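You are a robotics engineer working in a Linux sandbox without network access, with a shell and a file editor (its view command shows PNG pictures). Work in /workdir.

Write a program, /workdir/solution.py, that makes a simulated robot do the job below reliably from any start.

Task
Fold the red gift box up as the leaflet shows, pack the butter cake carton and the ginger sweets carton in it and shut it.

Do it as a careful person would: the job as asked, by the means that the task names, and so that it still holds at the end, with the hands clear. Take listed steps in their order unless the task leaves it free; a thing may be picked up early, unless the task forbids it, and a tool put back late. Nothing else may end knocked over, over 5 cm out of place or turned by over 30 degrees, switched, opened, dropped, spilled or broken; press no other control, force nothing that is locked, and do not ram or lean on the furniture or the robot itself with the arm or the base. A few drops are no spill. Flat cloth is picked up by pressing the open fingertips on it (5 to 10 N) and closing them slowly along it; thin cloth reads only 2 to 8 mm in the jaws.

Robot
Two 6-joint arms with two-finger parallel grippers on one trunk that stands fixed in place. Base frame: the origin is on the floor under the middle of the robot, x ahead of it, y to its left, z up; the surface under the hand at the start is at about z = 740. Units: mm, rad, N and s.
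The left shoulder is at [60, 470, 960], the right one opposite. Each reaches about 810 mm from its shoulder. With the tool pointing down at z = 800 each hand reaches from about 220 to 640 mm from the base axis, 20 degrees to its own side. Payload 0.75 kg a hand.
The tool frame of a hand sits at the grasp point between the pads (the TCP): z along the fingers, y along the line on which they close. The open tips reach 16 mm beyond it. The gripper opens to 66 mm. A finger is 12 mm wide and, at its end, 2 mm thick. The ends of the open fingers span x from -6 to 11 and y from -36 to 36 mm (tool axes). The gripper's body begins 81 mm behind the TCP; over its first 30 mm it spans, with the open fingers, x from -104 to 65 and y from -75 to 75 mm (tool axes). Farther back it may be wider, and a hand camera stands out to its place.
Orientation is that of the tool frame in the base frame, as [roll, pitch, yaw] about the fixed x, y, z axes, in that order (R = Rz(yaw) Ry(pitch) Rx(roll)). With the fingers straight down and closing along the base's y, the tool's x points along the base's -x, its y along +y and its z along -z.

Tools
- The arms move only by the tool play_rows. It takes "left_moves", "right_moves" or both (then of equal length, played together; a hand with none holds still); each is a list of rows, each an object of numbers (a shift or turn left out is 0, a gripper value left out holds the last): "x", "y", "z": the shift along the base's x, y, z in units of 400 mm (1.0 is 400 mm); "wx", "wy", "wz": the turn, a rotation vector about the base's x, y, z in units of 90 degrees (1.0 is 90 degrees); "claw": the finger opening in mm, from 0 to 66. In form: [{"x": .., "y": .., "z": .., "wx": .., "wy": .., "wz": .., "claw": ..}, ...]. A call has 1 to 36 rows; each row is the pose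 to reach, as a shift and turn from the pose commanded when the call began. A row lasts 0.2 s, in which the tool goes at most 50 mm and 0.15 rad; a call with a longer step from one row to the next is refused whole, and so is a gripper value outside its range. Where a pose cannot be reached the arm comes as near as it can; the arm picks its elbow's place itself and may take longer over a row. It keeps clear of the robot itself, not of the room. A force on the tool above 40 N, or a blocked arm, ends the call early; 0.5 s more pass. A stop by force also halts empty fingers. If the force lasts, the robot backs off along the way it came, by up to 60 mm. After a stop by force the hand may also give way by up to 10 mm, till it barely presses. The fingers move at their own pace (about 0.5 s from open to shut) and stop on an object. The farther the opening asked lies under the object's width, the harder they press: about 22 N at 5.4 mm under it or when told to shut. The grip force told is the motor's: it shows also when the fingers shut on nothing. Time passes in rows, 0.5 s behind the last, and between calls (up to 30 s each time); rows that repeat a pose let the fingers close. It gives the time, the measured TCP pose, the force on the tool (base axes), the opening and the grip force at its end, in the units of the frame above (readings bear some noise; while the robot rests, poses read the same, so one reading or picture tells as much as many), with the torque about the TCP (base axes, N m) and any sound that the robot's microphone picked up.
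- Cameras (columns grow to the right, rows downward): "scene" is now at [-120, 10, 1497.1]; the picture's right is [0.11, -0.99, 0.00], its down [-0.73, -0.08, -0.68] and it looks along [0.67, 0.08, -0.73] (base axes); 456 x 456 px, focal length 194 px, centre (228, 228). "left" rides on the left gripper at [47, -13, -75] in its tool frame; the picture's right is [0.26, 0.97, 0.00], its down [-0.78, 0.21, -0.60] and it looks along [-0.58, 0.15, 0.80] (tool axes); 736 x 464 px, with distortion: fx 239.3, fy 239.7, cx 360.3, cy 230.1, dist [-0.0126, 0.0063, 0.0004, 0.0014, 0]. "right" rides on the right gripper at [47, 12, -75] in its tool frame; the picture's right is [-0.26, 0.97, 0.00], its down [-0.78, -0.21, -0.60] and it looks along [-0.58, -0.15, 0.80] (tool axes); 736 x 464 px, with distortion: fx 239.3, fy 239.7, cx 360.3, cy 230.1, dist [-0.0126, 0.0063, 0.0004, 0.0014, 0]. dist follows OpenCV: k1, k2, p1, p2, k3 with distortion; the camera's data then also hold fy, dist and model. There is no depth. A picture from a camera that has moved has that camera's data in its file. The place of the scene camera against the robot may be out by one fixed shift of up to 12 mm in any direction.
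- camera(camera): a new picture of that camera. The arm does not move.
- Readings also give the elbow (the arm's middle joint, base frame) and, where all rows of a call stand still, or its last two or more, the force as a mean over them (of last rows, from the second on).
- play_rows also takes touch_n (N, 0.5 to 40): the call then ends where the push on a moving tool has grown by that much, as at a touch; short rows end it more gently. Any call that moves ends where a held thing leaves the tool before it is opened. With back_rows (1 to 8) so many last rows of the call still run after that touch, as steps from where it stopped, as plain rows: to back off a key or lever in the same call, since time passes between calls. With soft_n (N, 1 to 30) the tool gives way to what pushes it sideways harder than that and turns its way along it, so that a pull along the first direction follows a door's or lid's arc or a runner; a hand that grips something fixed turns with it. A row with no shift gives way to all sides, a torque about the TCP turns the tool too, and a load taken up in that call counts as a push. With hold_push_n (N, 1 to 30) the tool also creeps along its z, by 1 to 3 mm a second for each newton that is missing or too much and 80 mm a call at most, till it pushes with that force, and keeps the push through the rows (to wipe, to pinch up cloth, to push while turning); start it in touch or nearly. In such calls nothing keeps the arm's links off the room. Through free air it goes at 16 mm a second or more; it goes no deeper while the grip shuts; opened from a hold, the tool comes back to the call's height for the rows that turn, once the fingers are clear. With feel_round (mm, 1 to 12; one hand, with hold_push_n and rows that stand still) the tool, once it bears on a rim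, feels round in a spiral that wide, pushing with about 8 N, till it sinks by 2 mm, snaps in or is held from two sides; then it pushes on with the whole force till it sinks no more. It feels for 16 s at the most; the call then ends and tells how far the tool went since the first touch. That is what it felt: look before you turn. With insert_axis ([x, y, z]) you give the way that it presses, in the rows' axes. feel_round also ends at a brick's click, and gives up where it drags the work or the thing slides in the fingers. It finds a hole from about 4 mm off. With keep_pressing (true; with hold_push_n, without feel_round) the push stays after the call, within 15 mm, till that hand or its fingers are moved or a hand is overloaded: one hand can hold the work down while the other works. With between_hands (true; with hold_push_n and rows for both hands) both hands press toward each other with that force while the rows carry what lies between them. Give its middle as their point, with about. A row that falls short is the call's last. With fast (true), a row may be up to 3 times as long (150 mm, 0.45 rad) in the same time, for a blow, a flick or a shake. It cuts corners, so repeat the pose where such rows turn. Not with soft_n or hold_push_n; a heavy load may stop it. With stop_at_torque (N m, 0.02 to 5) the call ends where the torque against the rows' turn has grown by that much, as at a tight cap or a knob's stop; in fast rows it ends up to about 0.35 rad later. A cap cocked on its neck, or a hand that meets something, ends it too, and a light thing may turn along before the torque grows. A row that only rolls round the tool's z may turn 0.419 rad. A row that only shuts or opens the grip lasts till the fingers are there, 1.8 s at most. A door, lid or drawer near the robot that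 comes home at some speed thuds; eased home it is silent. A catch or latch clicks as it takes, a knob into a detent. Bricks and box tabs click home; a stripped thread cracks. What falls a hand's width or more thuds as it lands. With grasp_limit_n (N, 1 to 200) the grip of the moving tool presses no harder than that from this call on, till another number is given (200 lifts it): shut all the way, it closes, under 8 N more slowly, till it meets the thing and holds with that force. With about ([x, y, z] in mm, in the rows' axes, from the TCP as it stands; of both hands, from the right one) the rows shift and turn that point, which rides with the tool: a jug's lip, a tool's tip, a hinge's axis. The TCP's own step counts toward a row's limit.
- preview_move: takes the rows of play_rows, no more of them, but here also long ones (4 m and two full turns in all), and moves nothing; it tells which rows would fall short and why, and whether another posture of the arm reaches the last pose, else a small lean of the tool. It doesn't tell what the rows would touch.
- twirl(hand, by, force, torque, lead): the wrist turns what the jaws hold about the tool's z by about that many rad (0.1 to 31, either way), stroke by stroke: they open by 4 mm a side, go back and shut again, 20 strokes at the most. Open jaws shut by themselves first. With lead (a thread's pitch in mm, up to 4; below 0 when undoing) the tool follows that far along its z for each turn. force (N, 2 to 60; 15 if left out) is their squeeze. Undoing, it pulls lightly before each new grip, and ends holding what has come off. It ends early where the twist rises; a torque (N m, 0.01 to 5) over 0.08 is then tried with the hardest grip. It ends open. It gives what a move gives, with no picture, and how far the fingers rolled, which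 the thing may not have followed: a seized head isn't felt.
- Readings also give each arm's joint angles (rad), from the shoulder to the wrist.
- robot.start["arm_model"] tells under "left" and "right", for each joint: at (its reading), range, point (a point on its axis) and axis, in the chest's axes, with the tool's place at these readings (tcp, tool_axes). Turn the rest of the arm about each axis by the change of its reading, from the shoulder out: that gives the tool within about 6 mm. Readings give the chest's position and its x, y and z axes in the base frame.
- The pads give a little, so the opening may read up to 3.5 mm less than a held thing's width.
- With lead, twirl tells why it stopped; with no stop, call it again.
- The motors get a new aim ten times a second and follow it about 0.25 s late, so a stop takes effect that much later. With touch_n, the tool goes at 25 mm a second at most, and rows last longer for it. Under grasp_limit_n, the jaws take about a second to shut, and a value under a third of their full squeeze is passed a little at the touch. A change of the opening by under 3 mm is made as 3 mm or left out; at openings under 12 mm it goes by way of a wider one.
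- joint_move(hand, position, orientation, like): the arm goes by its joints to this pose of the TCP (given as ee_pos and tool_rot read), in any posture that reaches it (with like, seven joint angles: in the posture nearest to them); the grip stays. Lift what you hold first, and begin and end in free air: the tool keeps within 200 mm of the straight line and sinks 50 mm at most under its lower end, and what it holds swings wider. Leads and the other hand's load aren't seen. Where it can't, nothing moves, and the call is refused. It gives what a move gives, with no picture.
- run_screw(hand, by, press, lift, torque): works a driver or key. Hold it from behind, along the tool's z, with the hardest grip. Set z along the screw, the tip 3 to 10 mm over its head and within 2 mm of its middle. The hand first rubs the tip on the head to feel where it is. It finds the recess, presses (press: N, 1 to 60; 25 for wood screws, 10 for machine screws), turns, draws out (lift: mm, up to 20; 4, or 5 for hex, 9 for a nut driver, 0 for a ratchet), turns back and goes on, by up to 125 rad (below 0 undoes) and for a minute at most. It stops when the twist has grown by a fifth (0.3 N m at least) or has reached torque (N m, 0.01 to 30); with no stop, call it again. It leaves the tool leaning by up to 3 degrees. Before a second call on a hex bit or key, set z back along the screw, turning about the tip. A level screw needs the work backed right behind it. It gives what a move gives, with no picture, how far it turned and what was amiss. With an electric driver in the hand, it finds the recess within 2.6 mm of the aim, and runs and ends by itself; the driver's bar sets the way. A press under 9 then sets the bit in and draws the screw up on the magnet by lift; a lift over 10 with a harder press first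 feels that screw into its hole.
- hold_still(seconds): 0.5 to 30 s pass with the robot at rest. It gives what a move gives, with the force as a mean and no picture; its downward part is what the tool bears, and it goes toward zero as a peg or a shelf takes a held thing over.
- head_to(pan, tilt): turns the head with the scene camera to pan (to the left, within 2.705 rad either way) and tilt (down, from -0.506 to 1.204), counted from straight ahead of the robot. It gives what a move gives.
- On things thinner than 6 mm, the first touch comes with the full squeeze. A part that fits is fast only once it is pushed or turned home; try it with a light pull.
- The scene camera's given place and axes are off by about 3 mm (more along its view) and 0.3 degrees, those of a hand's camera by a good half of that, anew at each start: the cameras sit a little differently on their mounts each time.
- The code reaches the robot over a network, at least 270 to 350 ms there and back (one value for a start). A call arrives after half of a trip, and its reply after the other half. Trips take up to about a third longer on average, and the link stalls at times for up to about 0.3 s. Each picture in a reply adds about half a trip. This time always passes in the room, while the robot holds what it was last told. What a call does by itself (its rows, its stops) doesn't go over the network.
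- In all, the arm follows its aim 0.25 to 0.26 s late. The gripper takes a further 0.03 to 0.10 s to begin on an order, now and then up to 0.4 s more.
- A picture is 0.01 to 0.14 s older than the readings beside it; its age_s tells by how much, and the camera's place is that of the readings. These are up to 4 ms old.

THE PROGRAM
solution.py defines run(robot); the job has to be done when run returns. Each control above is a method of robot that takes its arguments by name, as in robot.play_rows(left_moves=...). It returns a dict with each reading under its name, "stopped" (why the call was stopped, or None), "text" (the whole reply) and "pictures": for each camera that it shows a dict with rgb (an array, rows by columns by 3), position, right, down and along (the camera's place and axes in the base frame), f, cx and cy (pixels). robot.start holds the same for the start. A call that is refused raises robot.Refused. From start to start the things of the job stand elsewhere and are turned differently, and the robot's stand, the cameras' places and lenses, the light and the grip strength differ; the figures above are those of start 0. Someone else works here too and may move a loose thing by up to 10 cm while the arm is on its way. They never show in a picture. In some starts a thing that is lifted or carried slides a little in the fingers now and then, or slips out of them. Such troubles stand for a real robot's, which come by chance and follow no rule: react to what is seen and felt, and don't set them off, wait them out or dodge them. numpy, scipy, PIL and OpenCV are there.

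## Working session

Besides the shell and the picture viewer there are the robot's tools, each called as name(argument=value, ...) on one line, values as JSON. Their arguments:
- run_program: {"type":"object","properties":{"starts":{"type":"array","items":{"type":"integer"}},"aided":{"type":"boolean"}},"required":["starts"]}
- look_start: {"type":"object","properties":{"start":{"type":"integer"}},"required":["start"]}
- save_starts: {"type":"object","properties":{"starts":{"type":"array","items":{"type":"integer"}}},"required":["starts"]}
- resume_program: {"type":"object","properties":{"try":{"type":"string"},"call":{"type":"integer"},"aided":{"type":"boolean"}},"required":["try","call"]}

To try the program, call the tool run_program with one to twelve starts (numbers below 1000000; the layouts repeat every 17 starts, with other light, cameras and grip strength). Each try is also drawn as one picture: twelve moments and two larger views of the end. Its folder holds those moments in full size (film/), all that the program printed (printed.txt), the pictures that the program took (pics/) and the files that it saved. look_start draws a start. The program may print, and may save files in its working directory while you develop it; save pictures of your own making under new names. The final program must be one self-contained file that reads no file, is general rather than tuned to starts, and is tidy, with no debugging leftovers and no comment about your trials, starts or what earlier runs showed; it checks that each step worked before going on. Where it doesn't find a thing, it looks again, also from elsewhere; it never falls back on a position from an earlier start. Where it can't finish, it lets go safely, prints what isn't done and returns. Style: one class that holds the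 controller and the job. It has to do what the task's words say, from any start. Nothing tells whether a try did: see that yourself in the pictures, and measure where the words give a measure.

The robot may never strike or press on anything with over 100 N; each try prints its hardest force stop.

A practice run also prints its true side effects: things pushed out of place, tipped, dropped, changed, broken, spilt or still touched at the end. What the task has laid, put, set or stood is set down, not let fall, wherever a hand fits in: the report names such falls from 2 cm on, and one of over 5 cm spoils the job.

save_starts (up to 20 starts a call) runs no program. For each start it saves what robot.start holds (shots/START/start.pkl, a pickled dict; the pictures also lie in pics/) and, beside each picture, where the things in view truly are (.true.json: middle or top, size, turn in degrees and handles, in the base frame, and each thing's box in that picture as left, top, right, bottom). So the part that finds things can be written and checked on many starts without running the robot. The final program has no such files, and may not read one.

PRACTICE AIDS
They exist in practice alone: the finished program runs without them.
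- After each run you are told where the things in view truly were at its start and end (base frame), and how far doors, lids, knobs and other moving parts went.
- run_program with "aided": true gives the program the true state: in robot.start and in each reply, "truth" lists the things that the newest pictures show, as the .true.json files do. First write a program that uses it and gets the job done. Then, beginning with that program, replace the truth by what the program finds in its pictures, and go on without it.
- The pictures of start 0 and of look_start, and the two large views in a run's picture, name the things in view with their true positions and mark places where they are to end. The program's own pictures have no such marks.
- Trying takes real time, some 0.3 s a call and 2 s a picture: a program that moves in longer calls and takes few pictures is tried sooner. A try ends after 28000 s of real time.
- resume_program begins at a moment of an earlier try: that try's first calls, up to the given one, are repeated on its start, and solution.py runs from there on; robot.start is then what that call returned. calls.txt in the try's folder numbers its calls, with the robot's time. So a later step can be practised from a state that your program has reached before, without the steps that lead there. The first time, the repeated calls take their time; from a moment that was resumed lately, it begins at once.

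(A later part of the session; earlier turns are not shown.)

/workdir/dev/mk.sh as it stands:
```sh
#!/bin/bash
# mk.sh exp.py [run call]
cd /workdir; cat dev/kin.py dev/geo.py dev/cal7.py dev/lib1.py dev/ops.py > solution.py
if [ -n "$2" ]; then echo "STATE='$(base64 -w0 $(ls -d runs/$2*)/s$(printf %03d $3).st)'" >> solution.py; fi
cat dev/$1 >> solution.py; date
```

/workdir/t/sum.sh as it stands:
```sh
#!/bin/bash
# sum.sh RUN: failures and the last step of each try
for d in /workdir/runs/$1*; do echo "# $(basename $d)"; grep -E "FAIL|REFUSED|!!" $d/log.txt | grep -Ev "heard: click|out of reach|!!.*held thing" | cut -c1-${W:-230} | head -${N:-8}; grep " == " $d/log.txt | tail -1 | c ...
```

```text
truly, at the start (base frame, mm): red gift box middle [288.0, -14.0, 741.0], turned -106.0 degrees; butter cake carton middle [342.0, 309.0, 750.0], turned 174.0 degrees; red gift box inside top [292.0, -15.0, 743.0], turned -106.0 degrees; ginger sweets carton middle [324.0, -329.0, 749.0], turned 7.0 degrees; red gift box right back ear middle [340.0, -148.0, 741.0], turned to 0.0 degrees (shut 90.0, open 0.0); red gift box left wall top middle [332.0, 140.0, 741.0], turned to 0.0 degrees (shut 90.0, open 0.0); red gift box left inner wall middle [342.0, 173.0, 741.0], turned to 0.0 degrees (shut 90.0, open 0.0); red gift box left outer wall middle [323.0, 106.0, 741.0], turned to -0.0 degrees (shut 90.0, open 0.0); red gift box right outer wall middle [254.0, -134.0, 741.0], turned to -0.0 degrees (shut 90.0, open 0.0); red gift box right wall top middle [244.0, -167.0, 741.0], turned to 0.0 degrees (shut 90.0, open 0.0); red gift box left front ear middle [237.0, 121.0, 741.0], turned to -0.0 degrees (shut 90.0, open 0.0); red gift box right lid wing middle [427.0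, -163.0, 741.0], turned to 0.0 degrees (shut 90.0, open 0.0); red gift box right inner wall middle [235.0, -200.0, 741.0], turned to 0.0 degrees (shut 90.0, open 0.0); red gift box left back ear middle [403.0, 73.0, 741.0], turned to 0.0 degrees (shut 90.0, open 0.0); red gift box back wall middle [373.0, -38.0, 741.0], turned to -0.0 degrees (shut 90.0, open 0.0); red gift box lid middle [456.0, -62.0, 741.0], turned to -0.0 degrees (shut 90.0, open 0.0)
truly, at the end (base frame, mm): red gift box left wall top middle [371.0, 93.0, 804.0], turned to 93.1 degrees (shut 90.0, open 0.0); red gift box right wall top middle [378.0, -87.0, 804.0], turned to 93.0 degrees (shut 90.0, open 0.0); red gift box left outer wall middle [371.0, 97.0, 773.0], turned to 89.6 degrees (shut 90.0, open 0.0); red gift box left lid wing middle [369.0, 84.0, 787.0], turned to 92.6 degrees (shut 90.0, open 0.0); red gift box right outer wall middle [379.0, -90.0, 773.0], turned to 89.6 degrees (shut 90.0, open 0.0); red gift box right lid wing middle [376.0, -78.0, 786.0], turned to 91.8 degrees (shut 90.0, open 0.0); green toddler t-shirt middle [350.0, 519.0, 762.0], its own corners (two of the hem, then the upper outer ends) [[395.0, 464.0, 756.0], [363.0, 466.0, 741.0], [378.0, 523.0, 741.0], [246.0, 466.0, 741.0]], the middle of its top edge [334.0, 554.0, 744.0], 23% lying open; red gift box lid middle [375.0, 3.0, 810.0], turned to 83.8 degrees (shut 90.0, open 0.0); red gift box back wall middle [431.0, 6.0, 773.0], turned to 90.9 degrees (shut 90.0, open 0.0); red gift box tuck flap middle [321.0, 1.0, 787.0], turned to 95.3 degrees (shut 90.0, open 0.0); red gift box front wall middle [318.0, 1.0, 773.0], turned to 89.3 degrees (shut 90.0, open 0.0); gift box leaflet middle [709.0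, -77.0, 873.0], turned -110.0 degrees
truly, parts that move: red gift box right back ear turns from 90 (shut) to 0 (open) degrees: 0 at the start, -7.9 to 162.5 on the way, 90 at the end; red gift box left wall top turns from 90 (shut) to 0 (open) degrees: 0 at the start, 0 to 98 on the way, 93.1 at the end; red gift box left inner wall turns from 90 (shut) to 0 (open) degrees: 0 at the start, 0 to 110.1 on the way, 86.2 at the end; red gift box left outer wall turns from 90 (shut) to 0 (open) degrees: -0 at the start, -0 to 93.2 on the way, 89.6 at the end; red gift box right outer wall turns from 90 (shut) to 0 (open) degrees: -0 at the start, -0 to 92.2 on the way, 89.6 at the end; red gift box right wall top turns from 90 (shut) to 0 (open) degrees: 0 at the start, 0 to 98.8 on the way, 93 at the end; red gift box left front ear turns from 90 (shut) to 0 (open) degrees: -0 at the start, -22.5 to 172 on the way, 89.5 at the end; red gift box right lid wing turns from 90 (shut) to 0 (open) degrees: 0 at the start, -6 to 172 on the way, 91.8 at the end
Could not pack the butter cake carton: the butter cake carton has been moved
The box is folded, packed and shut.

start 348: the program ran to its end; ended at 1034 s after 549 calls; force stops 0; side effects: none; picture: runs/079_start348/film.png
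truly, at the start (base frame, mm): red gift box middle [386.0, -148.0, 741.0], turned -121.0 degrees; butter cake carton middle [440.0, 222.0, 750.0], turned -87.0 degrees; red gift box inside top [390.0, -150.0, 743.0], turned -121.0 degrees; ginger sweets carton middle [439.0, -461.0, 749.0], turned 50.0 degrees; red gift box left front ear middle [371.0, -5.0, 741.0], turned to -0.0 degrees (shut 90.0, open 0.0); red gift box left wall top middle [468.0, -11.0, 741.0], turned to 0.0 degrees (shut 90.0, open 0.0); red gift box left outer wall middle [450.0, -41.0, 741.0], turned to -0.0 degrees (shut 90.0, open 0.0); red gift box left inner wall middle [486.0, 19.0, 741.0], turned to 0.0 degrees (shut 90.0, open 0.0); red gift box front wall middle [311.0, -103.0, 741.0], turned to 0.0 degrees (shut 90.0, open 0.0); red gift box right back ear middle [401.0, -291.0, 741.0], turned to 0.0 degrees (shut 90.0, open 0.0); red gift box right wall top middle [304.0, -285.0, 741.0], turned to 0.0 degrees (shut 90.0, open 0.0); red gift box right outer wall middle [322.0, -255.0, 741.0], turned to -0.0 degrees (shut 90.0, open 0.0); red gift box right inner wall middle [286.0, -314.0, 741.0], turned to 0.0 degrees (shut 90.0, open 0.0); red gift box right lid wing middle [482.0, -328.0, 741.0], turned to 0.0 degrees (shut 90.0, open 0.0); red gift box left back ear middle [520.0, -94.0, 741.0], turned to 0.0 degrees (shut 90.0, open 0.0); red gift box back wall middle [462.0, -193.0, 741.0], turned to -0.0 degrees (shut 90.0, open 0.0)
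truly, at the end (base frame, mm): red gift box right wall top middle [374.0, -95.0, 804.0], turned to 93.0 degrees (shut 90.0, open 0.0); green toddler t-shirt middle [399.0, 470.0, 762.0], its own corners (two of the hem, then the upper outer ends) [[445.0, 414.0, 756.0], [413.0, 417.0, 741.0], [428.0, 473.0, 741.0], [296.0, 416.0, 741.0]], the middle of its top edge [384.0, 504.0, 744.0], 23% lying open; red gift box left wall top middle [364.0, 86.0, 804.0], turned to 93.5 degrees (shut 90.0, open 0.0); red gift box right outer wall middle [374.0, -98.0, 773.0], turned to 89.6 degrees (shut 90.0, open 0.0); red gift box left outer wall middle [364.0, 89.0, 773.0], turned to 89.6 degrees (shut 90.0, open 0.0); red gift box right lid wing middle [374.0, -86.0, 780.0], turned to 91.4 degrees (shut 90.0, open 0.0); red gift box right inner wall middle [373.0, -91.0, 773.0], turned to 86.3 degrees (shut 90.0, open 0.0); red gift box left lid wing middle [365.0, 77.0, 780.0], turned to 91.3 degrees (shut 90.0, open 0.0); red gift box left inner wall middle [365.0, 82.0, 773.0], turned to 85.8 degrees (shut 90.0, open 0.0); red gift box lid middle [370.0, -5.0, 804.0], turned to 89.9 degrees (shut 90.0, open 0.0); red gift box tuck flap middle [315.0, -7.0, 775.0], turned to 89.7 degrees (shut 90.0, open 0.0); red gift box back wall middle [425.0, -2.0, 773.0], turned to 90.9 degrees (shut 90.0, open 0.0); red gift box front wall middle [312.0, -7.0, 773.0], turned to 89.3 degrees (shut 90.0, open 0.0)
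truly, parts that move: red gift box left front ear turns from 90 (shut) to 0 (open) degrees: -0 at the start, -22.2 to 172 on the way, 89.5 at the end; red gift box left wall top turns from 90 (shut) to 0 (open) degrees: 0 at the start, 0 to 98.6 on the way, 93.5 at the end; red gift box left outer wall turns from 90 (shut) to 0 (open) degrees: -0 at the start, -0 to 92.2 on the way, 89.6 at the end; red gift box left inner wall turns from 90 (shut) to 0 (open) degrees: 0 at the start, 0 to 110.3 on the way, 85.8 at the end; red gift box front wall turns from 90 (shut) to 0 (open) degrees: 0 at the start, 0 to 141.8 on the way, 89.3 at the end; red gift box right back ear turns from 90 (shut) to 0 (open) degrees: 0 at the start, -7.4 to 161.8 on the way, 90 at the end; red gift box right wall top turns from 90 (shut) to 0 (open) degrees: 0 at the start, 0 to 98.4 on the way, 93 at the end; red gift box right outer wall turns from 90 (shut) to 0 (open) degrees: -0 at the start, -0 to 91.9 on the way, 89.6 at the end
The box is folded, packed and shut.

start 351: the program ran to its end; ended at 1054 s after 556 calls; force stops 0; side effects: none; picture: runs/079_start351/film.png
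truly, at the start (base frame, mm): red gift box middle [329.0, 129.0, 741.0], turned -79.0 degrees; butter cake carton middle [376.0, 364.0, 750.0], turned -45.0 degrees; red gift box inside top [333.0, 130.0, 743.0], turned -79.0 degrees; ginger sweets carton middle [375.0, -202.0, 749.0], turned 49.0 degrees; red gift box left back ear middle [393.0, 258.0, 741.0], turned to 0.0 degrees (shut 90.0, open 0.0); red gift box left lid wing middle [481.0, 266.0, 741.0], turned to 0.0 degrees (shut 90.0, open 0.0); red gift box right front ear middle [266.0, 0.0, 741.0], turned to -0.0 degrees (shut 90.0, open 0.0); red gift box right wall top middle [360.0, -28.0, 741.0], turned to 0.0 degrees (shut 90.0, open 0.0); red gift box right outer wall middle [353.0, 6.0, 741.0], turned to -0.0 degrees (shut 90.0, open 0.0); red gift box left wall top middle [299.0, 286.0, 741.0], turned to 0.0 degrees (shut 90.0, open 0.0); red gift box right inner wall middle [366.0, -61.0, 741.0], turned to 0.0 degrees (shut 90.0, open 0.0); red gift box left outer wall middle [306.0, 252.0, 741.0], turned to -0.0 degrees (shut 90.0, open 0.0); red gift box left inner wall middle [292.0, 320.0, 741.0], turned to 0.0 degrees (shut 90.0, open 0.0); red gift box back wall middle [416.0, 146.0, 741.0], turned to -0.0 degrees (shut 90.0, open 0.0); red gift box lid middle [501.0, 162.0, 741.0], turned to -0.0 degrees (shut 90.0, open 0.0); red gift box front wall middle [243.0, 112.0, 741.0], turned to 0.0 degrees (shut 90.0, open 0.0)
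truly, at the end (base frame, mm): red gift box left wall top middle [358.0, 98.0, 804.0], turned to 94.1 degrees (shut 90.0, open 0.0); red gift box right wall top middle [365.0, -82.0, 804.0], turned to 93.0 degrees (shut 90.0, open 0.0); red gift box left outer wall middle [358.0, 101.0, 773.0], turned to 89.6 degrees (shut 90.0, open 0.0); red gift box left inner wall middle [358.0, 94.0, 773.0], turned to 85.2 degrees (shut 90.0, open 0.0); red gift box left lid wing middle [359.0, 89.0, 779.0], turned to 92.8 degrees (shut 90.0, open 0.0); red gift box right outer wall middle [366.0, -86.0, 773.0], turned to 89.6 degrees (shut 90.0, open 0.0); red gift box right inner wall middle [365.0, -78.0, 773.0], turned to 86.3 degrees (shut 90.0, open 0.0); red gift box right lid wing middle [366.0, -73.0, 779.0], turned to 92.4 degrees (shut 90.0, open 0.0); red gift box lid middle [362.0, 8.0, 802.0], turned to 91.4 degrees (shut 90.0, open 0.0); red gift box back wall middle [417.0, 10.0, 773.0], turned to 91.0 degrees (shut 90.0, open 0.0); red gift box front wall middle [305.0, 5.0, 773.0], turned to 89.3 degrees (shut 90.0, open 0.0); green toddler t-shirt middle [350.0, 669.0, 762.0], its own corners (two of the hem, then the upper outer ends) [[395.0, 614.0, 756.0], [364.0, 616.0, 741.0], [379.0, 673.0, 741.0], [246.0, 616.0, 741.0]], the middle of its top edge [334.0, 704.0, 744.0], 23% lying open; gift box leaflet middle [723.0, 78.0, 873.0], turned -101.0 degrees
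truly, parts that move: red gift box left back ear turns from 90 (shut) to 0 (open) degrees: 0 at the start, -21.3 to 169.7 on the way, 90 at the end; red gift box left lid wing turns from 90 (shut) to 0 (open) degrees: 0 at the start, 0 to 172 on the way, 92.8 at the end; red gift box right front ear turns from 90 (shut) to 0 (open) degrees: -0 at the start, -6.8 to 172 on the way, 89.5 at the end; red gift box right wall top turns from 90 (shut) to 0 (open) degrees: 0 at the start, 0 to 98.2 on the way, 93 at the end; red gift box right outer wall turns from 90 (shut) to 0 (open) degrees: -0 at the start, -0 to 91.6 on the way, 89.6 at the end; red gift box left wall top turns from 90 (shut) to 0 (open) degrees: 0 at the start, 0 to 98 on the way, 94.1 at the end; red gift box right inner wall turns from 90 (shut) to 0 (open) degrees: 0 at the start, -0.1 to 109.9 on the way, 86.3 at the end; red gift box left outer wall turns from 90 (shut) to 0 (open) degrees: -0 at the start, -0 to 92.2 on the way, 89.6 at the end
The box is folded, packed and shut.

start 353: the program ran to its end; ended at 1030 s after 529 calls; force stops 0; side effects: none; picture: runs/079_start353/film.png
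truly, at the start (base frame, mm): red gift box middle [343.0, -113.0, 741.0], turned -90.0 degrees; butter cake carton middle [332.0, 299.0, 750.0], turned 35.0 degrees; red gift box inside top [347.0, -113.0, 743.0], turned -90.0 degrees; ginger sweets carton middle [343.0, -403.0, 749.0], turned 156.0 degrees; red gift box right inner wall middle [344.0, -307.0, 741.0], turned to 0.0 degrees (shut 90.0, open 0.0); red gift box right wall top middle [344.0, -273.0, 741.0], turned to 0.0 degrees (shut 90.0, open 0.0); red gift box right outer wall middle [343.0, -238.0, 741.0], turned to -0.0 degrees (shut 90.0, open 0.0); red gift box right back ear middle [430.0, -228.0, 741.0], turned to 0.0 degrees (shut 90.0, open 0.0); red gift box right front ear middle [257.0, -229.0, 741.0], turned to -0.0 degrees (shut 90.0, open 0.0); red gift box right lid wing middle [518.0, -218.0, 741.0], turned to 0.0 degrees (shut 90.0, open 0.0); red gift box left front ear middle [255.0, 1.0, 741.0], turned to -0.0 degrees (shut 90.0, open 0.0); red gift box left wall top middle [342.0, 47.0, 741.0], turned to 0.0 degrees (shut 90.0, open 0.0); red gift box left inner wall middle [342.0, 81.0, 741.0], turned to 0.0 degrees (shut 90.0, open 0.0); red gift box left outer wall middle [342.0, 12.0, 741.0], turned to -0.0 degrees (shut 90.0, open 0.0); red gift box back wall middle [431.0, -113.0, 741.0], turned to -0.0 degrees (shut 90.0, open 0.0); red gift box left back ear middle [429.0, 2.0, 741.0], turned to 0.0 degrees (shut 90.0, open 0.0)
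truly, at the end (base frame, mm): red gift box left wall top middle [364.0, 101.0, 804.0], turned to 92.9 degrees (shut 90.0, open 0.0); red gift box right wall top middle [366.0, -80.0, 804.0], turned to 93.0 degrees (shut 90.0, open 0.0); red gift box left outer wall middle [364.0, 104.0, 773.0], turned to 89.6 degrees (shut 90.0, open 0.0); red gift box left inner wall middle [364.0, 97.0, 773.0], turned to 86.4 degrees (shut 90.0, open 0.0); red gift box left lid wing middle [366.0, 92.0, 779.0], turned to 92.1 degrees (shut 90.0, open 0.0); red gift box right outer wall middle [366.0, -83.0, 773.0], turned to 89.6 degrees (shut 90.0, open 0.0); red gift box right inner wall middle [366.0, -76.0, 773.0], turned to 86.4 degrees (shut 90.0, open 0.0); red gift box right lid wing middle [368.0, -71.0, 779.0], turned to 92.0 degrees (shut 90.0, open 0.0); green toddler t-shirt middle [350.0, 519.0, 762.0], its own corners (two of the hem, then the upper outer ends) [[395.0, 464.0, 756.0], [363.0, 466.0, 741.0], [378.0, 523.0, 741.0], [246.0, 466.0, 741.0]], the middle of its top edge [334.0, 554.0, 744.0], 23% lying open; red gift box lid middle [366.0, 11.0, 802.0], turned to 91.5 degrees (shut 90.0, open 0.0); red gift box back wall middle [421.0, 11.0, 773.0], turned to 90.9 degrees (shut 90.0, open 0.0); red gift box front wall middle [309.0, 10.0, 773.0], turned to 89.4 degrees (shut 90.0, open 0.0)
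truly, parts that move: red gift box right inner wall turns from 90 (shut) to 0 (open) degrees: 0 at the start, -0.2 to 108.3 on the way, 86.4 at the end; red gift box right wall top turns from 90 (shut) to 0 (open) degrees: 0 at the start, 0 to 98.6 on the way, 93 at the end; red gift box right outer wall turns from 90 (shut) to 0 (open) degrees: -0 at the start, -0 to 92 on the way, 89.6 at the end; red gift box right back ear turns from 90 (shut) to 0 (open) degrees: 0 at the start, -7.4 to 161.2 on the way, 90 at the end; red gift box right front ear turns from 90 (shut) to 0 (open) degrees: -0 at the start, -9.4 to 172 on the way, 89.5 at the end; red gift box right lid wing turns from 90 (shut) to 0 (open) degrees: 0 at the start, -6.6 to 172 on the way, 92 at the end; red gift box left front ear turns from 90 (shut) to 0 (open) degrees: -0 at the start, -22.7 to 172 on the way, 89.5 at the end; red gift box left wall top turns from 90 (shut) to 0 (open) degrees: 0 at the start, -0.1 to 96.2 on the way, 92.9 at the end
The box is folded, packed and shut.
```

```bash
cd /workdir && W=190 t/sum.sh 079
```

```text
# 079_start204
542 == shut the lid 1045 L=84 T=96 lt=94 li=86 rt=93 ri=86 x=373 yaw=-87
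# 079_start206
546 == shut the lid 1048 lt=93 li=86 rt=93 ri=86 x=376 y=8 yaw=-89
# 079_start207
558 == shut the lid 1078 lt=94 li=86 lw=94 rt=93 ri=86 x=369 y=7 yaw=-87
# 079_start208
464 == FAIL RuntimeError('stopped in row 2 (right hand): the held thing left the tool; the commanded pose is now the measured one') @pack/pick/go/move pack the ginger sweets carton 877 lt=94
587 == shut the lid 1103 lt=94 li=86 rt=93 ri=86 x=373 yaw=-87
# 079_start214
204 == FAIL RuntimeError('the left front ear panel lies flat') @stand_wall/lift_edge/require fold the front wall up 384 B=63 lfe=5 lbe=3 x=384 y=-24 yaw=-104
595 == shut the lid 1163 lt=93 li=86 lw=94 rt=93 ri=86 x=362 y=3 yaw=-88
# 079_start216
313 !! play_rows ['stopped in row 3 (right hand): the force on the tool passed its limit at 40 N (the readings are from after the stop); the commande']
314 == FAIL RuntimeError('stopped in row 3 (right hand): the force on the tool passed its limit at 40 N (the readings are from after the stop); the commanded pose @stand_side/lift_edge/fold/
550 == shut the lid 1061 lt=93 li=86 lw=93 rt=93 ri=86 rw=93 x=372 y=-3 yaw=-88
# 079_start218
537 == shut the lid 1049 lt=94 li=86 lw=93 rt=93 ri=86 x=360 yaw=-87
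# 079_start220
550 == shut the lid 1061 lt=93 li=86 rt=93 ri=86 rw=93 x=361 y=-3 yaw=-87
# 079_start345
408 == FAIL RuntimeError('the butter cake carton has been moved') @pack/pick/require pack the butter cake carton 788 lt=93 li=86 x=373 yaw=-86 [312,252,750],179,0
568 == shut the lid 1082 L=84 T=95 lt=93 li=86 lw=93 rt=93 ri=86 x=375 y=3 yaw=-88
# 079_start348
549 == shut the lid 1032 lt=94 li=86 rt=93 ri=86 x=369 y=-5 yaw=-87
# 079_start351
556 == shut the lid 1053 lt=94 li=85 lw=93 rt=93 ri=86 x=362 y=8 yaw=-88
# 079_start353
529 == shut the lid 1028 lt=93 li=86 rt=93 ri=86 x=365 y=11 yaw=-89
```

```bash
cd /workdir; ls src t; wc -l src/*; cat src/g_lid.py | cut -c1-200; cat src/h_steps.py | cut -c1-200
```

```text
src:
a_geometry.py
b_vision.py
c_motion.py
d_seeing.py
e_job.py
f_cartons.py
g_lid.py
h_steps.py
z_run.py

t:
c1.py
c2.py
c3.py
c4.py
c5.py
common.py
devtail.py
e1.py
ed.py
f1.py
f2.py
f3.py
f4.py
f5.py
f6.py
f7.py
fake.py
fm.py
k1.py
l1.py
l2.py
lg.sh
mk.sh
rd.py
sum.sh
t1.py
t2.py
t3.py
t4.py
t5.py
v.py
x1.py
x2.py
x3.py
x4.py
x5.py
x6.py
  274 src/a_geometry.py
  328 src/b_vision.py
  209 src/c_motion.py
   51 src/d_seeing.py
  245 src/e_job.py
  120 src/f_cartons.py
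   74 src/g_lid.py
  141 src/h_steps.py
    4 src/z_run.py
 1446 total

    # ------------------------------------------------------------ the lid

    def fold_tuck(self, hand):
        """Pinches the tuck flap from the side and rolls it forward past a right angle."""
        pose, lid = self.poser(hand), self.box["lid"]

        def at(angle, claw=0, x=-55):
            axes, shift = folded({"back": 90, "lid": lid, "tuck": angle})["tuck"]
            return pose(axes @ [x, TUCK_HINGE + 24, 0] + shift, axes @ aim(-12, 90, 90), claw)

        self.travel(hand, at(0, 50, -170))
        self.go(hand, [at(0, 50)])
        self.go(hand, [at(0)] * 5, grasp_limit_n=200)
        self.go(hand, [at(angle) for angle in range(10, 121, 10)], 10)
        self.go(hand, [at(angle) for angle in range(110, 69, -10)] + [at(70, 20)] * 3 + [at(70, 20, -170)], 12)

    def fold_wing(self, hand):
        """Sweeps a wing round with one finger and squeezes it flat on the lid; it springs back to a right angle."""
        pose, lid = self.poser(hand), self.box["lid"]
        tool = aim(0, 90, lid)

        def at(angle, radius=38, gap=0, push=0, claw=None, shift=NOTHING):
            claw = min(radius * cos_sin(angle)[1] + 8, 66) if claw is None else claw
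            folds = {"back": 90, "lid": lid, "left wing": angle}
            point, way = against("left wing", folds, -82 - radius, 183, tool, claw, -1, gap)
            return pose(point + shift, tool, claw, -1, push * way)

        self.travel(hand, at(0, 42, 12, shift=[-60, 0, 0]))
        self.go(hand, [at(0, 42, 12)])
        self.go(hand, [at(angle, 42, push=1) for angle in range(0, 91, 15)], 9)
        self.go(hand, [at(angle, push=1) for angle in range(105, 166, 15)], 7)
        self.go(hand, [at(172, 36, claw=0)] * 5, grasp_limit_n=10)
        self.go(hand, [at(angle) for angle in range(160, 89, -15)] + [at(90, shift=[-70, 0, 0])], 12)

    def shut(self, hand):
        """Carries the lid down between two fingers that squeeze the tuck flap in; the other hand backs the box."""
        pose, backing = self.poser(hand), self.poser(OTHER[hand])
        lid, tuck = self.box["lid"], self.box["tuck"]

        def spanning(front, back, push=0, inward=0, gap=0, aside=0):
            span = back - front
            turn = rot_x(np.degrees(np.arctan2(span[2], span[1])))
            return pose((front + back) / 2 + turn @ [-aside, 0, 4 + gap], turn @ aim(0, 68),
                        min(np.linalg.norm(span), 66), force=[0, inward, -push])

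        def astride(lid, tuck, on_tuck, on_lid, *forces, **offsets):
            folds = {"back": 90, "lid": lid, "tuck": tuck}
            return spanning(outside("tuck", folds, -15, TUCK_HINGE + on_tuck),
                            outside("lid", folds, -15, TUCK_HINGE - on_lid), *forces, **offsets)

        def on_top(lid, push):
            return spanning(np.array([-15, -70, np.interp(lid, [73, 90], [100, 74])]),
                            outside("lid", {"back": 90, "lid": lid}, -15, TUCK_HINGE - 30), push)

        self.travel(hand, astride(lid, tuck, 24, 8, gap=18, aside=190), flipped=True)
        self.go(hand, [astride(lid, tuck, 24, 8, gap=18)])
        self.go(hand, [astride(angle, tuck, 24, 8, 3) for angle in np.linspace(lid, 15, 4)], 7)
        self.go(hand, [astride(26, tuck, 20, 14, 3)], 5)
        self.shift(OTHER[hand], 15 * UP)
        self.duty[OTHER[hand]] = None
        self.go(OTHER[hand], [backing([-150, -30, 110], aim(0, 62)), backing([-140, 75, 80], aim(-24, 64)),
                              backing([-5, 70, 55], aim(-24, 64))])
        self.go(OTHER[hand], [backing([-5, 61, 55], aim(-24, 64))], 5)
        self.go(hand, [astride(35, tuck, 20, 20, 2), astride(45, tuck, 20, 20, 2)], 7)
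        self.go(hand, [astride(45, tuck, 40, 32)], 5)
        self.go(hand, [astride(45, angle, 40, 32, 0, 2) for angle in (70, 80, 90, 100)]
                + [astride(45, angle, 38, 32, 0, 4) for angle in (110, 120)], 4)
        self.go(hand, [astride(52, 120, 36, 32, 2, 3), astride(60, 120, 32, 32, 2, 3), astride(66, 118, 28, 32, 2, 3)], 4)
        self.go(hand, [astride(73, 112, 20, 32, 3, 1)], 4)
        self.go(hand, [on_top(75, 4), on_top(80, 4), on_top(86, 4)], 4)
        self.go(hand, [on_top(90, 5), on_top(90, 8), on_top(90, 9)], 3)
        self.go(OTHER[hand], [backing([-80, 85, 70], aim(-24, 64)), backing([-150, 60, 120], aim(-24, 64))])
        self.shift(hand, 60 * UP)

    # ------------------------------------------------------------ the steps

    def fold(self, hand, expected, action, *arguments):
        """Has a hand carry out an action that is to bring some folds to given angles, and looks at the result."""
        self.rest(hand)
        self.expected = expected
        action(hand, *arguments)
        self.rest(hand)
        self.look()

    def lift_edge(self, hand, name):
        for _ in range(3):
            if self.free_edge(hand, name)[0][2] < 13:
                self.fold(hand, {name: 25}, self.flick, name)
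        require(self.free_edge(hand, name)[0][2] >= 13, f"the {name} panel lies flat")

    def stand_wall(self, wall):
        if self.box[wall] > 55:
            return
        if wall == "back":
            self.hold("right", ON_BACK_WALL, NEAR_PLACE)
        else:
            unturned = np.clip(self.box["yaw"] - TURNED_PLACE["yaw"], 0, 20)
            self.hold("right", ON_FRONT_FLOOR, {**FAR_PLACE, "x": FAR_PLACE["x"] + 3.2 * unturned})
        self.lift_edge("left", f"left {wall} ear")
        self.loose.add(wall)
        self.fold("left", {wall: 72, f"left {wall} ear": 4}, self.fold_wall, wall)
        require(self.box[wall] > 55, f"the {wall} wall has fallen back")

    def turn_ear_in(self, hand, wall):
        ear = f"{hand} {wall} ear"
        self.hold(OTHER[hand], BETWEEN_EARS, FAR_PLACE if wall == "front" else WORK_PLACE)
        self.fold(hand, {ear: 88, wall: 72}, self.fold_ear, wall)
        require(self.box[ear] > 70, f"the {ear} has sprung back")
        self.box[ear] = 87

    def stand_side(self, hand):
        outer, inner = f"{hand} outer", f"{hand} inner"
        self.hold(OTHER[hand], BETWEEN_EARS, WORK_PLACE)
        self.lift_edge(hand, inner)
        self.fold(hand, {outer: 42, inner: 26}, self.raise_side)
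        require(self.box[outer] > 30, f"the {outer} wall has fallen back")

    def roll_side_in(self, hand):
        locked = {f"{hand} {part}": 90 for part in ("outer", "top", "inner")}
        if self.clicks < TABS:
            self.rest(*HANDS)
            if self.loose:
                self.press_ears(OTHER[hand])
                self.look()
                require(min(self.box[wall] for wall in WALLS) > 79, "the front and back walls lean out")
            else:
                self.press_ridge(OTHER[hand])
            self.fold(hand, locked, self.lock_side)
        rolled = sum(self.box[name] for name in locked)
        require(self.box[f"{hand} outer"] > 78 and (self.clicks or rolled > 250), f"the {hand} wall is not locked")
        self.box.update(locked, **dict.fromkeys([*WALLS, f"{hand} front ear", f"{hand} back ear"], 90))
        self.loose.clear()

    def crease_tuck(self):
        self.press_ridge("left")
        self.fold("right", {"tuck": 60, "lid": 0}, self.fold_tuck)
        require(self.box["tuck"] > 42, "the tuck flap has sprung back")

    def crease_wing(self, hand):
        wing = f"{hand} wing"
        self.rest(hand)
        self.press_ridge(OTHER[hand], *(CLEAR_OF_WING if hand == "left" else ()))
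        self.fold(hand, {wing: 92}, self.fold_wing)
        require(self.box[wing] > 75, f"the {wing} has sprung back")
        self.box[wing] = 92

    def close_lid(self):
        if self.box["lid"] < 80:
            self.press_ridge("right", *CLEAR_OF_WING)
            self.expected = {"lid": 90, "tuck": 90}
            self.shut("left")
            self.rest(*HANDS)
            self.look()
        require(self.box["lid"] > 80, "the lid stands open")

    def steps(self):
        """The job in the leaflet's order: what each step is for, and the step."""
        yield "measure the hands against the flat box", self.calibrate
        for name in CARTONS:
            yield f"get the {name} carton out of the way", partial(self.make_room, name)
        yield "lay the flat box square", self.square_blank
        for wall in ("back", "front"):
            yield f"fold the {wall} wall up", partial(self.stand_wall, wall)
        for hand, wall in (("left", "front"), ("left", "back"), ("right", "back"), ("right", "front")):
            yield f"fold the {hand} {wall} ear in", partial(self.turn_ear_in, hand, wall)
        for hand in ("right", "left"):
            yield f"fold the {hand} outer wall up", partial(self.stand_side, hand)
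        for hand in HANDS:
            yield f"lock the {hand} inner wall", partial(self.roll_side_in, hand)
        for name in CARTONS:
            yield f"pack the {name} carton", partial(self.pack, name)
        yield "fold the tuck flap", self.crease_tuck
        for hand in ("right", "left"):
            yield f"fold the {hand} wing", partial(self.crease_wing, hand)
        yield "shut the lid", self.close_lid

    def let_go(self):
        """Sets down a carton that is still held, draws the hands back along their fingers and takes them away."""
        working = [hand for hand in HANDS if not self.resting(hand) and not self.duty[hand]]
        (carrier, place), self.carrying = self.carrying or (None, None), None
        self.take_stock()
        for hand in working:
            goal = self.goal[hand]
            if hand == carrier and self.holds_carton(hand):
                lifted = goal._replace(point=np.r_[goal.point[:2], TABLE + 95], claw=0)
                self.go(hand, [goal._replace(claw=0), lifted, self.over(hand, place, 85, 0)])
                self.put_down(hand, place)
            else:
                opened, back = goal._replace(claw=min(goal.claw + 16, 66)), 15 * UP - 80 * goal.axes[:, 2]
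                back[1] *= back[1] * SIGN[hand] < 0  # never toward the other hand
                self.go(hand, [opened] * 4 + [opened._replace(point=goal.point + back)], 10)
            self.rest(hand)
        self.rest(*HANDS)

    def run(self):
        steps = list(self.steps())
        while self.finished < len(steps) and self.attempt < ATTEMPTS:
            purpose, step = steps[self.finished]
            try:
                if self.attempt:
                    self.let_go()
                if self.attempt and self.finished:
                    self.look()
                step()
                self.finished, self.attempt, self.clicks = self.finished + 1, 0, 0
            except (RuntimeError, self.robot.Refused) as problem:
                print(f"Could not {purpose}: {problem}")
                self.attempt += 1
        if self.finished == len(steps):
            print("The box is folded, packed and shut.")
            return
        print("Not done:", "; ".join(purpose for purpose, _ in steps[self.finished:]))
        with suppress(RuntimeError, self.robot.Refused):
            self.let_go()
```

```bash
cd /workdir; cat t/lg.sh t/sum.sh t/mk.sh; cat t/devtail.py | cut -c1-200; ls runs | tail -15
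```

```text
#!/bin/bash
# lg.sh RUN FROMCALL [TOCALL] [grep -v pattern]
D=/workdir/runs/$1; [ -d $D ] || D=$(ls -d /workdir/runs/$1*)
for d in $D; do echo "# $(basename $d)"; awk -v a=$2 -v b=${3:-9999} '{if($1+0>0)n=$1; if(n>=a&&n<=b)print}' $d/log.txt | sed 's/fold_//' | grep -Ev "${4:-zzzz}" | cut -c1-125; done 2>&1 | head -${N:-100}
#!/bin/bash
# sum.sh RUN: failures and the last step of each try
for d in /workdir/runs/$1*; do echo "# $(basename $d)"; grep -E "FAIL|REFUSED|!!" $d/log.txt | grep -Ev "heard: click|out of reach|!!.*held thing" | cut -c1-${W:-230} | head -${N:-8}; grep " == " $d/log.txt | tail -1 | cut -c1-150; done
#!/bin/bash
# mk.sh exp.py [run call]...
cd /workdir; X=$1; shift; cat src/[a-y]_*.py t/devtail.py > solution.py
while [ -n "$1" ]; do echo "STATE.append('$(base64 -w0 $(ls -d runs/$1 runs/$1* 2>/dev/null| head -1)/s$(printf %03d $2).st)')" >> solution.py; shift 2; done
cat t/$X >> solution.py; python3 -m py_compile solution.py; date


import pickle, base64, time, traceback, sys, zlib
np.set_printoptions(suppress=True, linewidth=220, precision=1)
STATE = []
def log(*a):
    with open('log.txt', 'a') as f: print(*a, file=f)
def key_of(n):
    n = n.replace('red gift box ', '')
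    for a, b in ((' wall top', ' top'), (' wall', ''), (' flap', ''), ('lid wing', 'wing')): n = n.replace(a, b)
    return n
def short(k): return k[0].upper() if ' ' not in k and k in PANELS else k if ' ' not in k else ''.join(w[0] for w in k.split())
class Spy:
    def __init__(s, robot):
        s.robot = robot; s.start = robot.start; s.Refused = robot.Refused; s.calls = 0; s.job = None
        s.true = {**dict.fromkeys(FOLDS, 0), 'x': 0, 'y': 0, 'yaw': 0, 'tilt': 0}; s.told = dict(s.true); s.things = {}; s.fresh = set(); s.note(robot.start)
    def note(s, r):
        s.fresh = set()
        for t in r.get('truth', []):
            if t['name'] == 'red gift box': s.true.update(x=t['centre'][0], y=t['centre'][1], yaw=t['yaw'], tilt=t['tilt'])
            elif 'now' in t: s.true[key_of(t['name'])] = t['now']; s.fresh.add(key_of(t['name']))
            else: s.things[t['name']] = t
    def news(s):
        c = [k for k in s.true if abs(s.true[k] - s.told[k]) > 1.4]; s.told.update({k: s.true[k] for k in c})
        return ' '.join(f'{short(k)}={s.true[k]:.0f}' for k in c)
    def __getattr__(s, name):
        def f(**kw):
            try: r = getattr(s.robot, name)(**kw)
            except s.Refused as e: s.calls += 1; log(s.calls, 'REFUSED', name, str(e)[:160]); raise
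            s.calls += 1; s.note(r)
            if name == 'camera':
                p = r['pictures'][kw['camera']]; j = s.job
                pickle.dump(dict(pictures=r['pictures'], true=dict(s.true), things=dict(s.things), last=j.reading, box=dict(j.box), offsets=j.offsets), open(f"p{s.calls:03d}_{kw['camera']}.pkl", 'wb')
            else:
                extra = [l[:130] for l in r['text'].split('\n') if not l.startswith(('left_', 'right_', 'time', 'chest', 'head', 'left joints', 'right joints', 'stops so far'))]
                if extra: log(s.calls, '!!', name, extra)
            return r
        return f
class Dev(GiftBoxJob):
    def __init__(s, robot):
        spy = Spy(robot); super().__init__(spy); spy.job = s
        if STATE:
            a, b = min((pickle.loads(zlib.decompress(base64.b64decode(x))) for x in STATE), key=lambda x: abs(x[0]['reading']['time'] - robot.start['time']) + np.abs(np.subtract(x[0]['reading']['left_
    def save(s):
        a = {k: v for k, v in s.__dict__.items() if k not in ('robot', 'views')}; a['goal'], a['command'] = ({h: None if g is LOOKOUT[h] else tuple(g) for h, g in d.items()} for d in (s.goal, s.comman
        a['reading'] = {k: v for k, v in s.reading.items() if k not in ('pictures', 'truth')}
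        open(f's{s.robot.calls:03d}.st', 'wb').write(zlib.compress(pickle.dumps((a, {k: getattr(s.robot, k) for k in ('calls', 'true', 'told', 'things')}))))
    def where(s):
        f = sys._getframe(2)
        while f.f_code.co_name in ('go', 'shift', '<lambda>', 'fold'): f = f.f_back
        return f.f_code.co_name
    def move(s, targets, pace, **o):
        w = s.where()
        try: super().move(targets, pace, **o)
        finally:
          for hand, g in list(targets[-1].items())[:1 + (w == 'slide')]:
            p, R = forward(hand, s.true_joints(hand)); B = rot_z(s.box['yaw']) * [-SIGN[hand], 1, 1]; t = p + R @ g.pivot
            i = lambda v: ','.join(f'{x:.0f}'.replace('-0', '0') for x in v); n = s.robot.news()
            if n or w not in ('travel', 'rest', 'pin', 'hold'): log(s.robot.calls, w, hand[0].upper(), i((t - [s.box['x'], s.box['y'], TABLE]) @ B), 'e' + i((t - g.point) @ B), 'F' + i(np.array(s.read
        s.save()
    def travel(s, hand, pose, flipped=False):
        super().travel(hand, pose, flipped); n = s.robot.news(); s.save()
        if n: log(s.robot.calls, s.where(), 'TRAVEL', hand, n)
    TRUST = False
    def calibrate(s):
        super().calibrate(); s.bias = {k: s.box[k] - s.robot.true[k] for k in s.box}; log('cal', np.array([s.bias[k] for k in ('x', 'y', 'yaw')])); s.save()
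    def steps(s):
        def wrap(p, f):
            r = s.robot
            if s.UNTIL and s.UNTIL in p: raise SystemExit
            try: f(); w = '=='
            except Exception as e: w = '== FAIL ' + repr(e)[:150] + ' @' + '/'.join(x.name for x in traceback.extract_tb(e.__traceback__)[1:5]); raise
            finally: log(r.calls, w, p, round(s.reading['time']), ' '.join(f'{short(k)}={v:.0f}' for k, v in r.true.items() if abs(v) > 2 and abs(v - 90) > 2.5), *[f"{t['centre']},{t['yaw']},{t['tilt'
        for p, f in super().steps(): yield p, partial(wrap, p, f)
    UNTIL = None
    def look(s):
        pickle.dump((dict(s.box), s.expected), open(f'l{s.robot.calls + 1:03d}.pkl', 'wb'))
        super().look(); T = s.robot.true
        bad = {short(k): round(s.box[k] - T[k] - s.bias[k]) for k in s.box if abs(s.box[k] - T[k] - s.bias[k]) > (14 if k in FOLDS else 3.5) and "top" not in k}
        if bad and T['x']: log(s.robot.calls, 'LOOK off', bad)
        if s.TRUST: s.box.update({k: float(T[k]) for k in FOLDS})
        s.save()
076_start117
077_start109
078_start109
079_start204
079_start206
079_start207
079_start208
079_start214
079_start216
079_start218
079_start220
079_start345
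079_start348
079_start351
079_start353
```

```bash
cd /workdir; for s in 204 345 207 216 348 206 353; do echo "# $s"; grep -E "^[0-9]+ (shut|rest|LOOK|== shut|!!)" runs/079_start$s/log.txt | tail -14 | cut -c1-170; done
```

```text
# 204
518 shut R -8,70,53 e-3,0,-2 F-10,-17,6 c0 | 
519 shut R -7,60,46 e-2,-1,-9 F9,19,-8 c0 | 
520 shut L -16,-21,137 e-1,1,0 F5,7,-3 c37 | L=43
521 shut L -16,-27,131 e-1,1,2 F5,7,-4 c63 | T=70
522 shut L -17,-9,121 e-2,8,4 F2,0,6 c38 | L=37 T=130 y=2 yaw=-88
523 !! play_rows ['stopped in row 8 (left hand): the held thing left the tool; the commanded pose is now the measured one']
525 shut L -17,-24,92 e-2,6,-1 F5,2,6 c33 | L=63 T=133
526 !! play_rows ['stopped in row 4 (left hand): the held thing left the tool; the commanded pose is now the measured one']
528 shut L -17,-30,83 e-2,4,-4 F-2,-3,9 c35 | L=74 T=126
529 shut L -16,-47,74 e-1,-1,-6 F-3,-2,8 c49 | L=91 T=88
530 shut L -15,-46,72 e0,0,-2 F-11,-6,20 c46 | 
531 shut R -150,60,114 e0,0,-6 F5,14,-7 c0 | 
532 shut L -16,-49,130 e-1,-3,-4 F3,6,-7 c46 | L=84 T=96
542 == shut the lid 1045 L=84 T=96 lt=94 li=86 rt=93 ri=86 x=373 yaw=-87
# 345
544 shut R -6,67,52 e-1,-3,-3 F-10,-17,7 c0 | 
545 shut R -6,58,45 e-1,-3,-10 F11,20,-9 c0 | 
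546 shut L -15,-22,135 e0,0,-3 F7,8,-4 c34 | L=49
547 shut L -15,-28,129 e0,0,-1 F6,7,-4 c63 | L=44 T=68
548 shut L -18,-8,120 e-3,9,3 F2,0,7 c38 | L=38 T=130 y=2 yaw=-88
549 !! play_rows ['stopped in row 8 (left hand): the held thing left the tool; the commanded pose is now the measured one']
551 shut L -19,-25,90 e-4,6,-3 F0,-1,9 c34 | L=65
552 !! play_rows ['stopped in row 1 (left hand): the held thing left the tool; the commanded pose is now the measured one']
554 shut L -18,-29,83 e-3,6,-3 F-8,-7,9 c34 | L=73 T=127
555 shut L -16,-47,74 e-1,-1,-6 F-6,-5,9 c48 | L=91 T=88
556 shut L -15,-47,73 e0,0,-1 F-10,-5,20 c48 | 
557 shut R -149,58,115 e1,-2,-5 F4,15,-7 c0 | 
558 shut L -16,-49,131 e-1,-3,-3 F8,7,-8 c48 | L=84 T=95
568 == shut the lid 1082 L=84 T=95 lt=93 li=86 lw=93 rt=93 ri=86 x=375 y=3 yaw=-88
# 207
534 shut R -5,68,52 e0,-2,-3 F-9,-16,5 c0 | 
535 shut R -7,59,47 e-2,-2,-8 F9,18,-8 c0 | 
536 shut L -15,-24,135 e0,-1,-2 F7,8,-4 c34 | L=46
537 shut L -15,-28,129 e0,0,0 F4,6,-3 c63 | L=44
538 shut L -18,-8,120 e-3,8,3 F4,0,6 c38 | L=37 T=129
539 !! play_rows ['stopped in row 5 (left hand): the held thing left the tool; the commanded pose is now the measured one']
541 shut L -19,-25,90 e-4,6,-3 F1,-1,6 c34 | L=66 T=132 y=7
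542 !! play_rows ['stopped in row 1 (left hand): the held thing left the tool; the commanded pose is now the measured one']
544 shut L -17,-30,83 e-2,5,-3 F-8,-5,9 c34 | L=72 T=129
545 shut L -17,-46,74 e-2,0,-6 F-5,-5,9 c49 | L=91 T=88 x=369
546 shut L -15,-46,72 e0,0,-2 F-9,-7,18 c48 | 
547 shut R -149,60,116 e1,0,-4 F5,13,-6 c0 | 
548 shut L -15,-48,129 e0,-2,-5 F7,5,-8 c48 | L=89 T=91
558 == shut the lid 1078 lt=94 li=86 lw=94 rt=93 ri=86 x=369 y=7 yaw=-87
# 216
527 shut R -78,-39,82 e1,-3,-3 F4,7,-10 c30 | rw=95
528 shut R -5,70,51 e0,0,-4 F-9,-16,5 c0 | rw=93
529 shut R -6,59,48 e-1,-2,-7 F9,18,-8 c0 | 
530 shut L -15,-23,135 e0,-1,-2 F7,8,-4 c35 | L=47
531 shut L -16,-27,130 e-1,1,0 F7,8,-6 c63 | L=44 T=69
532 shut L -18,-8,121 e-3,8,4 F2,1,7 c38 | L=39 T=130 x=377 y=-2
533 shut L -19,-22,94 e-4,9,1 F1,2,8 c34 | L=61 T=132
534 !! play_rows ['stopped in row 4 (left hand): the held thing left the tool; the commanded pose is now the measured one']
536 shut L -18,-29,84 e-3,6,-3 F-10,-6,12 c34 | L=72 x=374
537 shut L -18,-45,74 e-3,0,-6 F-7,-4,10 c48 | L=91 T=88 x=372
538 shut L -16,-45,73 e-1,1,-1 F-8,-5,19 c47 | 
539 shut R -149,59,118 e1,-1,-2 F3,14,-5 c0 | 
540 shut L -15,-47,131 e0,-1,-3 F8,8,-7 c48 | L=89 T=91
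550 == shut the lid 1061 lt=93 li=86 lw=93 rt=93 ri=86 rw=93 x=372 y=-3 yaw=-88
# 348
526 shut R -80,-40,81 e-1,-5,-4 F3,6,-10 c30 | 
527 shut R -6,68,52 e-1,-2,-3 F-8,-13,4 c0 | 
528 shut R -7,59,46 e-2,-2,-9 F7,17,-9 c0 | 
529 shut L -15,-23,137 e0,-1,-1 F6,8,-4 c34 | L=45 T=72
530 shut L -15,-26,131 e0,2,1 F6,7,-3 c63 | L=42
531 shut L -18,-7,120 e-3,10,3 F2,1,7 c36 | L=37 T=133 y=-4 yaw=-87
532 !! play_rows ['stopped in row 8 (left hand): the held thing left the tool; the commanded pose is now the measured one']
534 shut L -19,-25,92 e-4,6,-1 F2,-1,8 c34 | L=63 T=132
535 shut L -17,-30,83 e-2,4,-3 F-6,-5,7 c34 | L=74 T=128
536 shut L -17,-45,73 e-2,0,-6 F-8,-5,10 c48 | L=91 T=88 x=369
537 shut L -14,-45,73 e1,1,-1 F-9,-3,18 c48 | 
538 shut R -150,59,116 e0,-1,-4 F4,12,-6 c0 | 
539 shut L -16,-47,129 e-1,-1,-5 F5,4,-6 c49 | 
549 == shut the lid 1032 lt=94 li=86 rt=93 ri=86 x=369 y=-5 yaw=-87
# 206
523 shut R -79,-40,82 e-1,-4,-3 F4,7,-10 c30 | 
524 shut R -5,70,52 e0,0,-3 F-9,-15,5 c0 | 
525 shut R -6,60,49 e-1,-1,-6 F9,18,-9 c0 | 
526 shut L -16,-22,134 e-1,0,-3 F7,9,-5 c36 | L=48 T=62
527 shut L -15,-28,128 e0,0,-1 F6,8,-6 c62 | L=44 T=68
528 shut L -18,-8,121 e-3,8,4 F4,1,6 c38 | L=37 T=128 x=377
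529 !! play_rows ['stopped in row 8 (left hand): the held thing left the tool; the commanded pose is now the measured one']
531 shut L -19,-25,93 e-4,6,0 F-3,-4,8 c34 | L=63 y=8
532 shut L -18,-31,83 e-3,3,-4 F-6,-6,8 c34 | L=74 T=123
533 shut L -17,-45,74 e-2,1,-6 F-8,-6,9 c49 | L=91 T=88
534 shut L -15,-45,71 e0,1,-3 F-6,-3,16 c48 | 
535 shut R -149,59,119 e1,-1,-1 F5,13,-6 c0 | 
536 shut L -16,-46,131 e-1,0,-3 F8,6,-8 c46 | 
546 == shut the lid 1048 lt=93 li=86 rt=93 ri=86 x=376 y=8 yaw=-89
# 353
506 shut R -80,-39,83 e0,-4,-2 F6,6,-10 c31 | 
507 shut R -6,69,53 e-1,-1,-2 F-10,-15,6 c0 | 
508 shut R -6,59,47 e-1,-2,-8 F10,18,-9 c0 | 
509 shut L -15,-21,137 e0,2,0 F5,9,-2 c36 | L=43 T=69
510 shut L -15,-26,131 e0,2,2 F7,10,-5 c62 | 
511 shut L -18,-8,120 e-3,8,3 F3,1,6 c37 | L=38 T=129
512 shut L -19,-24,95 e-4,7,2 F2,0,8 c34 | L=61
513 !! play_rows ['stopped in row 1 (left hand): the held thing left the tool; the commanded pose is now the measured one']
515 shut L -18,-31,82 e-3,4,-4 F-7,-5,8 c34 | L=74 T=123
516 shut L -17,-46,73 e-2,0,-7 F-6,-4,8 c48 | L=91 T=88 x=365
517 shut L -16,-45,71 e-1,1,-3 F-6,-2,17 c47 | 
518 shut R -152,60,117 e-2,0,-3 F6,14,-7 c0 | 
519 shut L -15,-50,130 e0,-4,-4 F7,8,-8 c48 | 
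529 == shut the lid 1028 lt=93 li=86 rt=93 ri=86 x=365 y=11 yaw=-89
```

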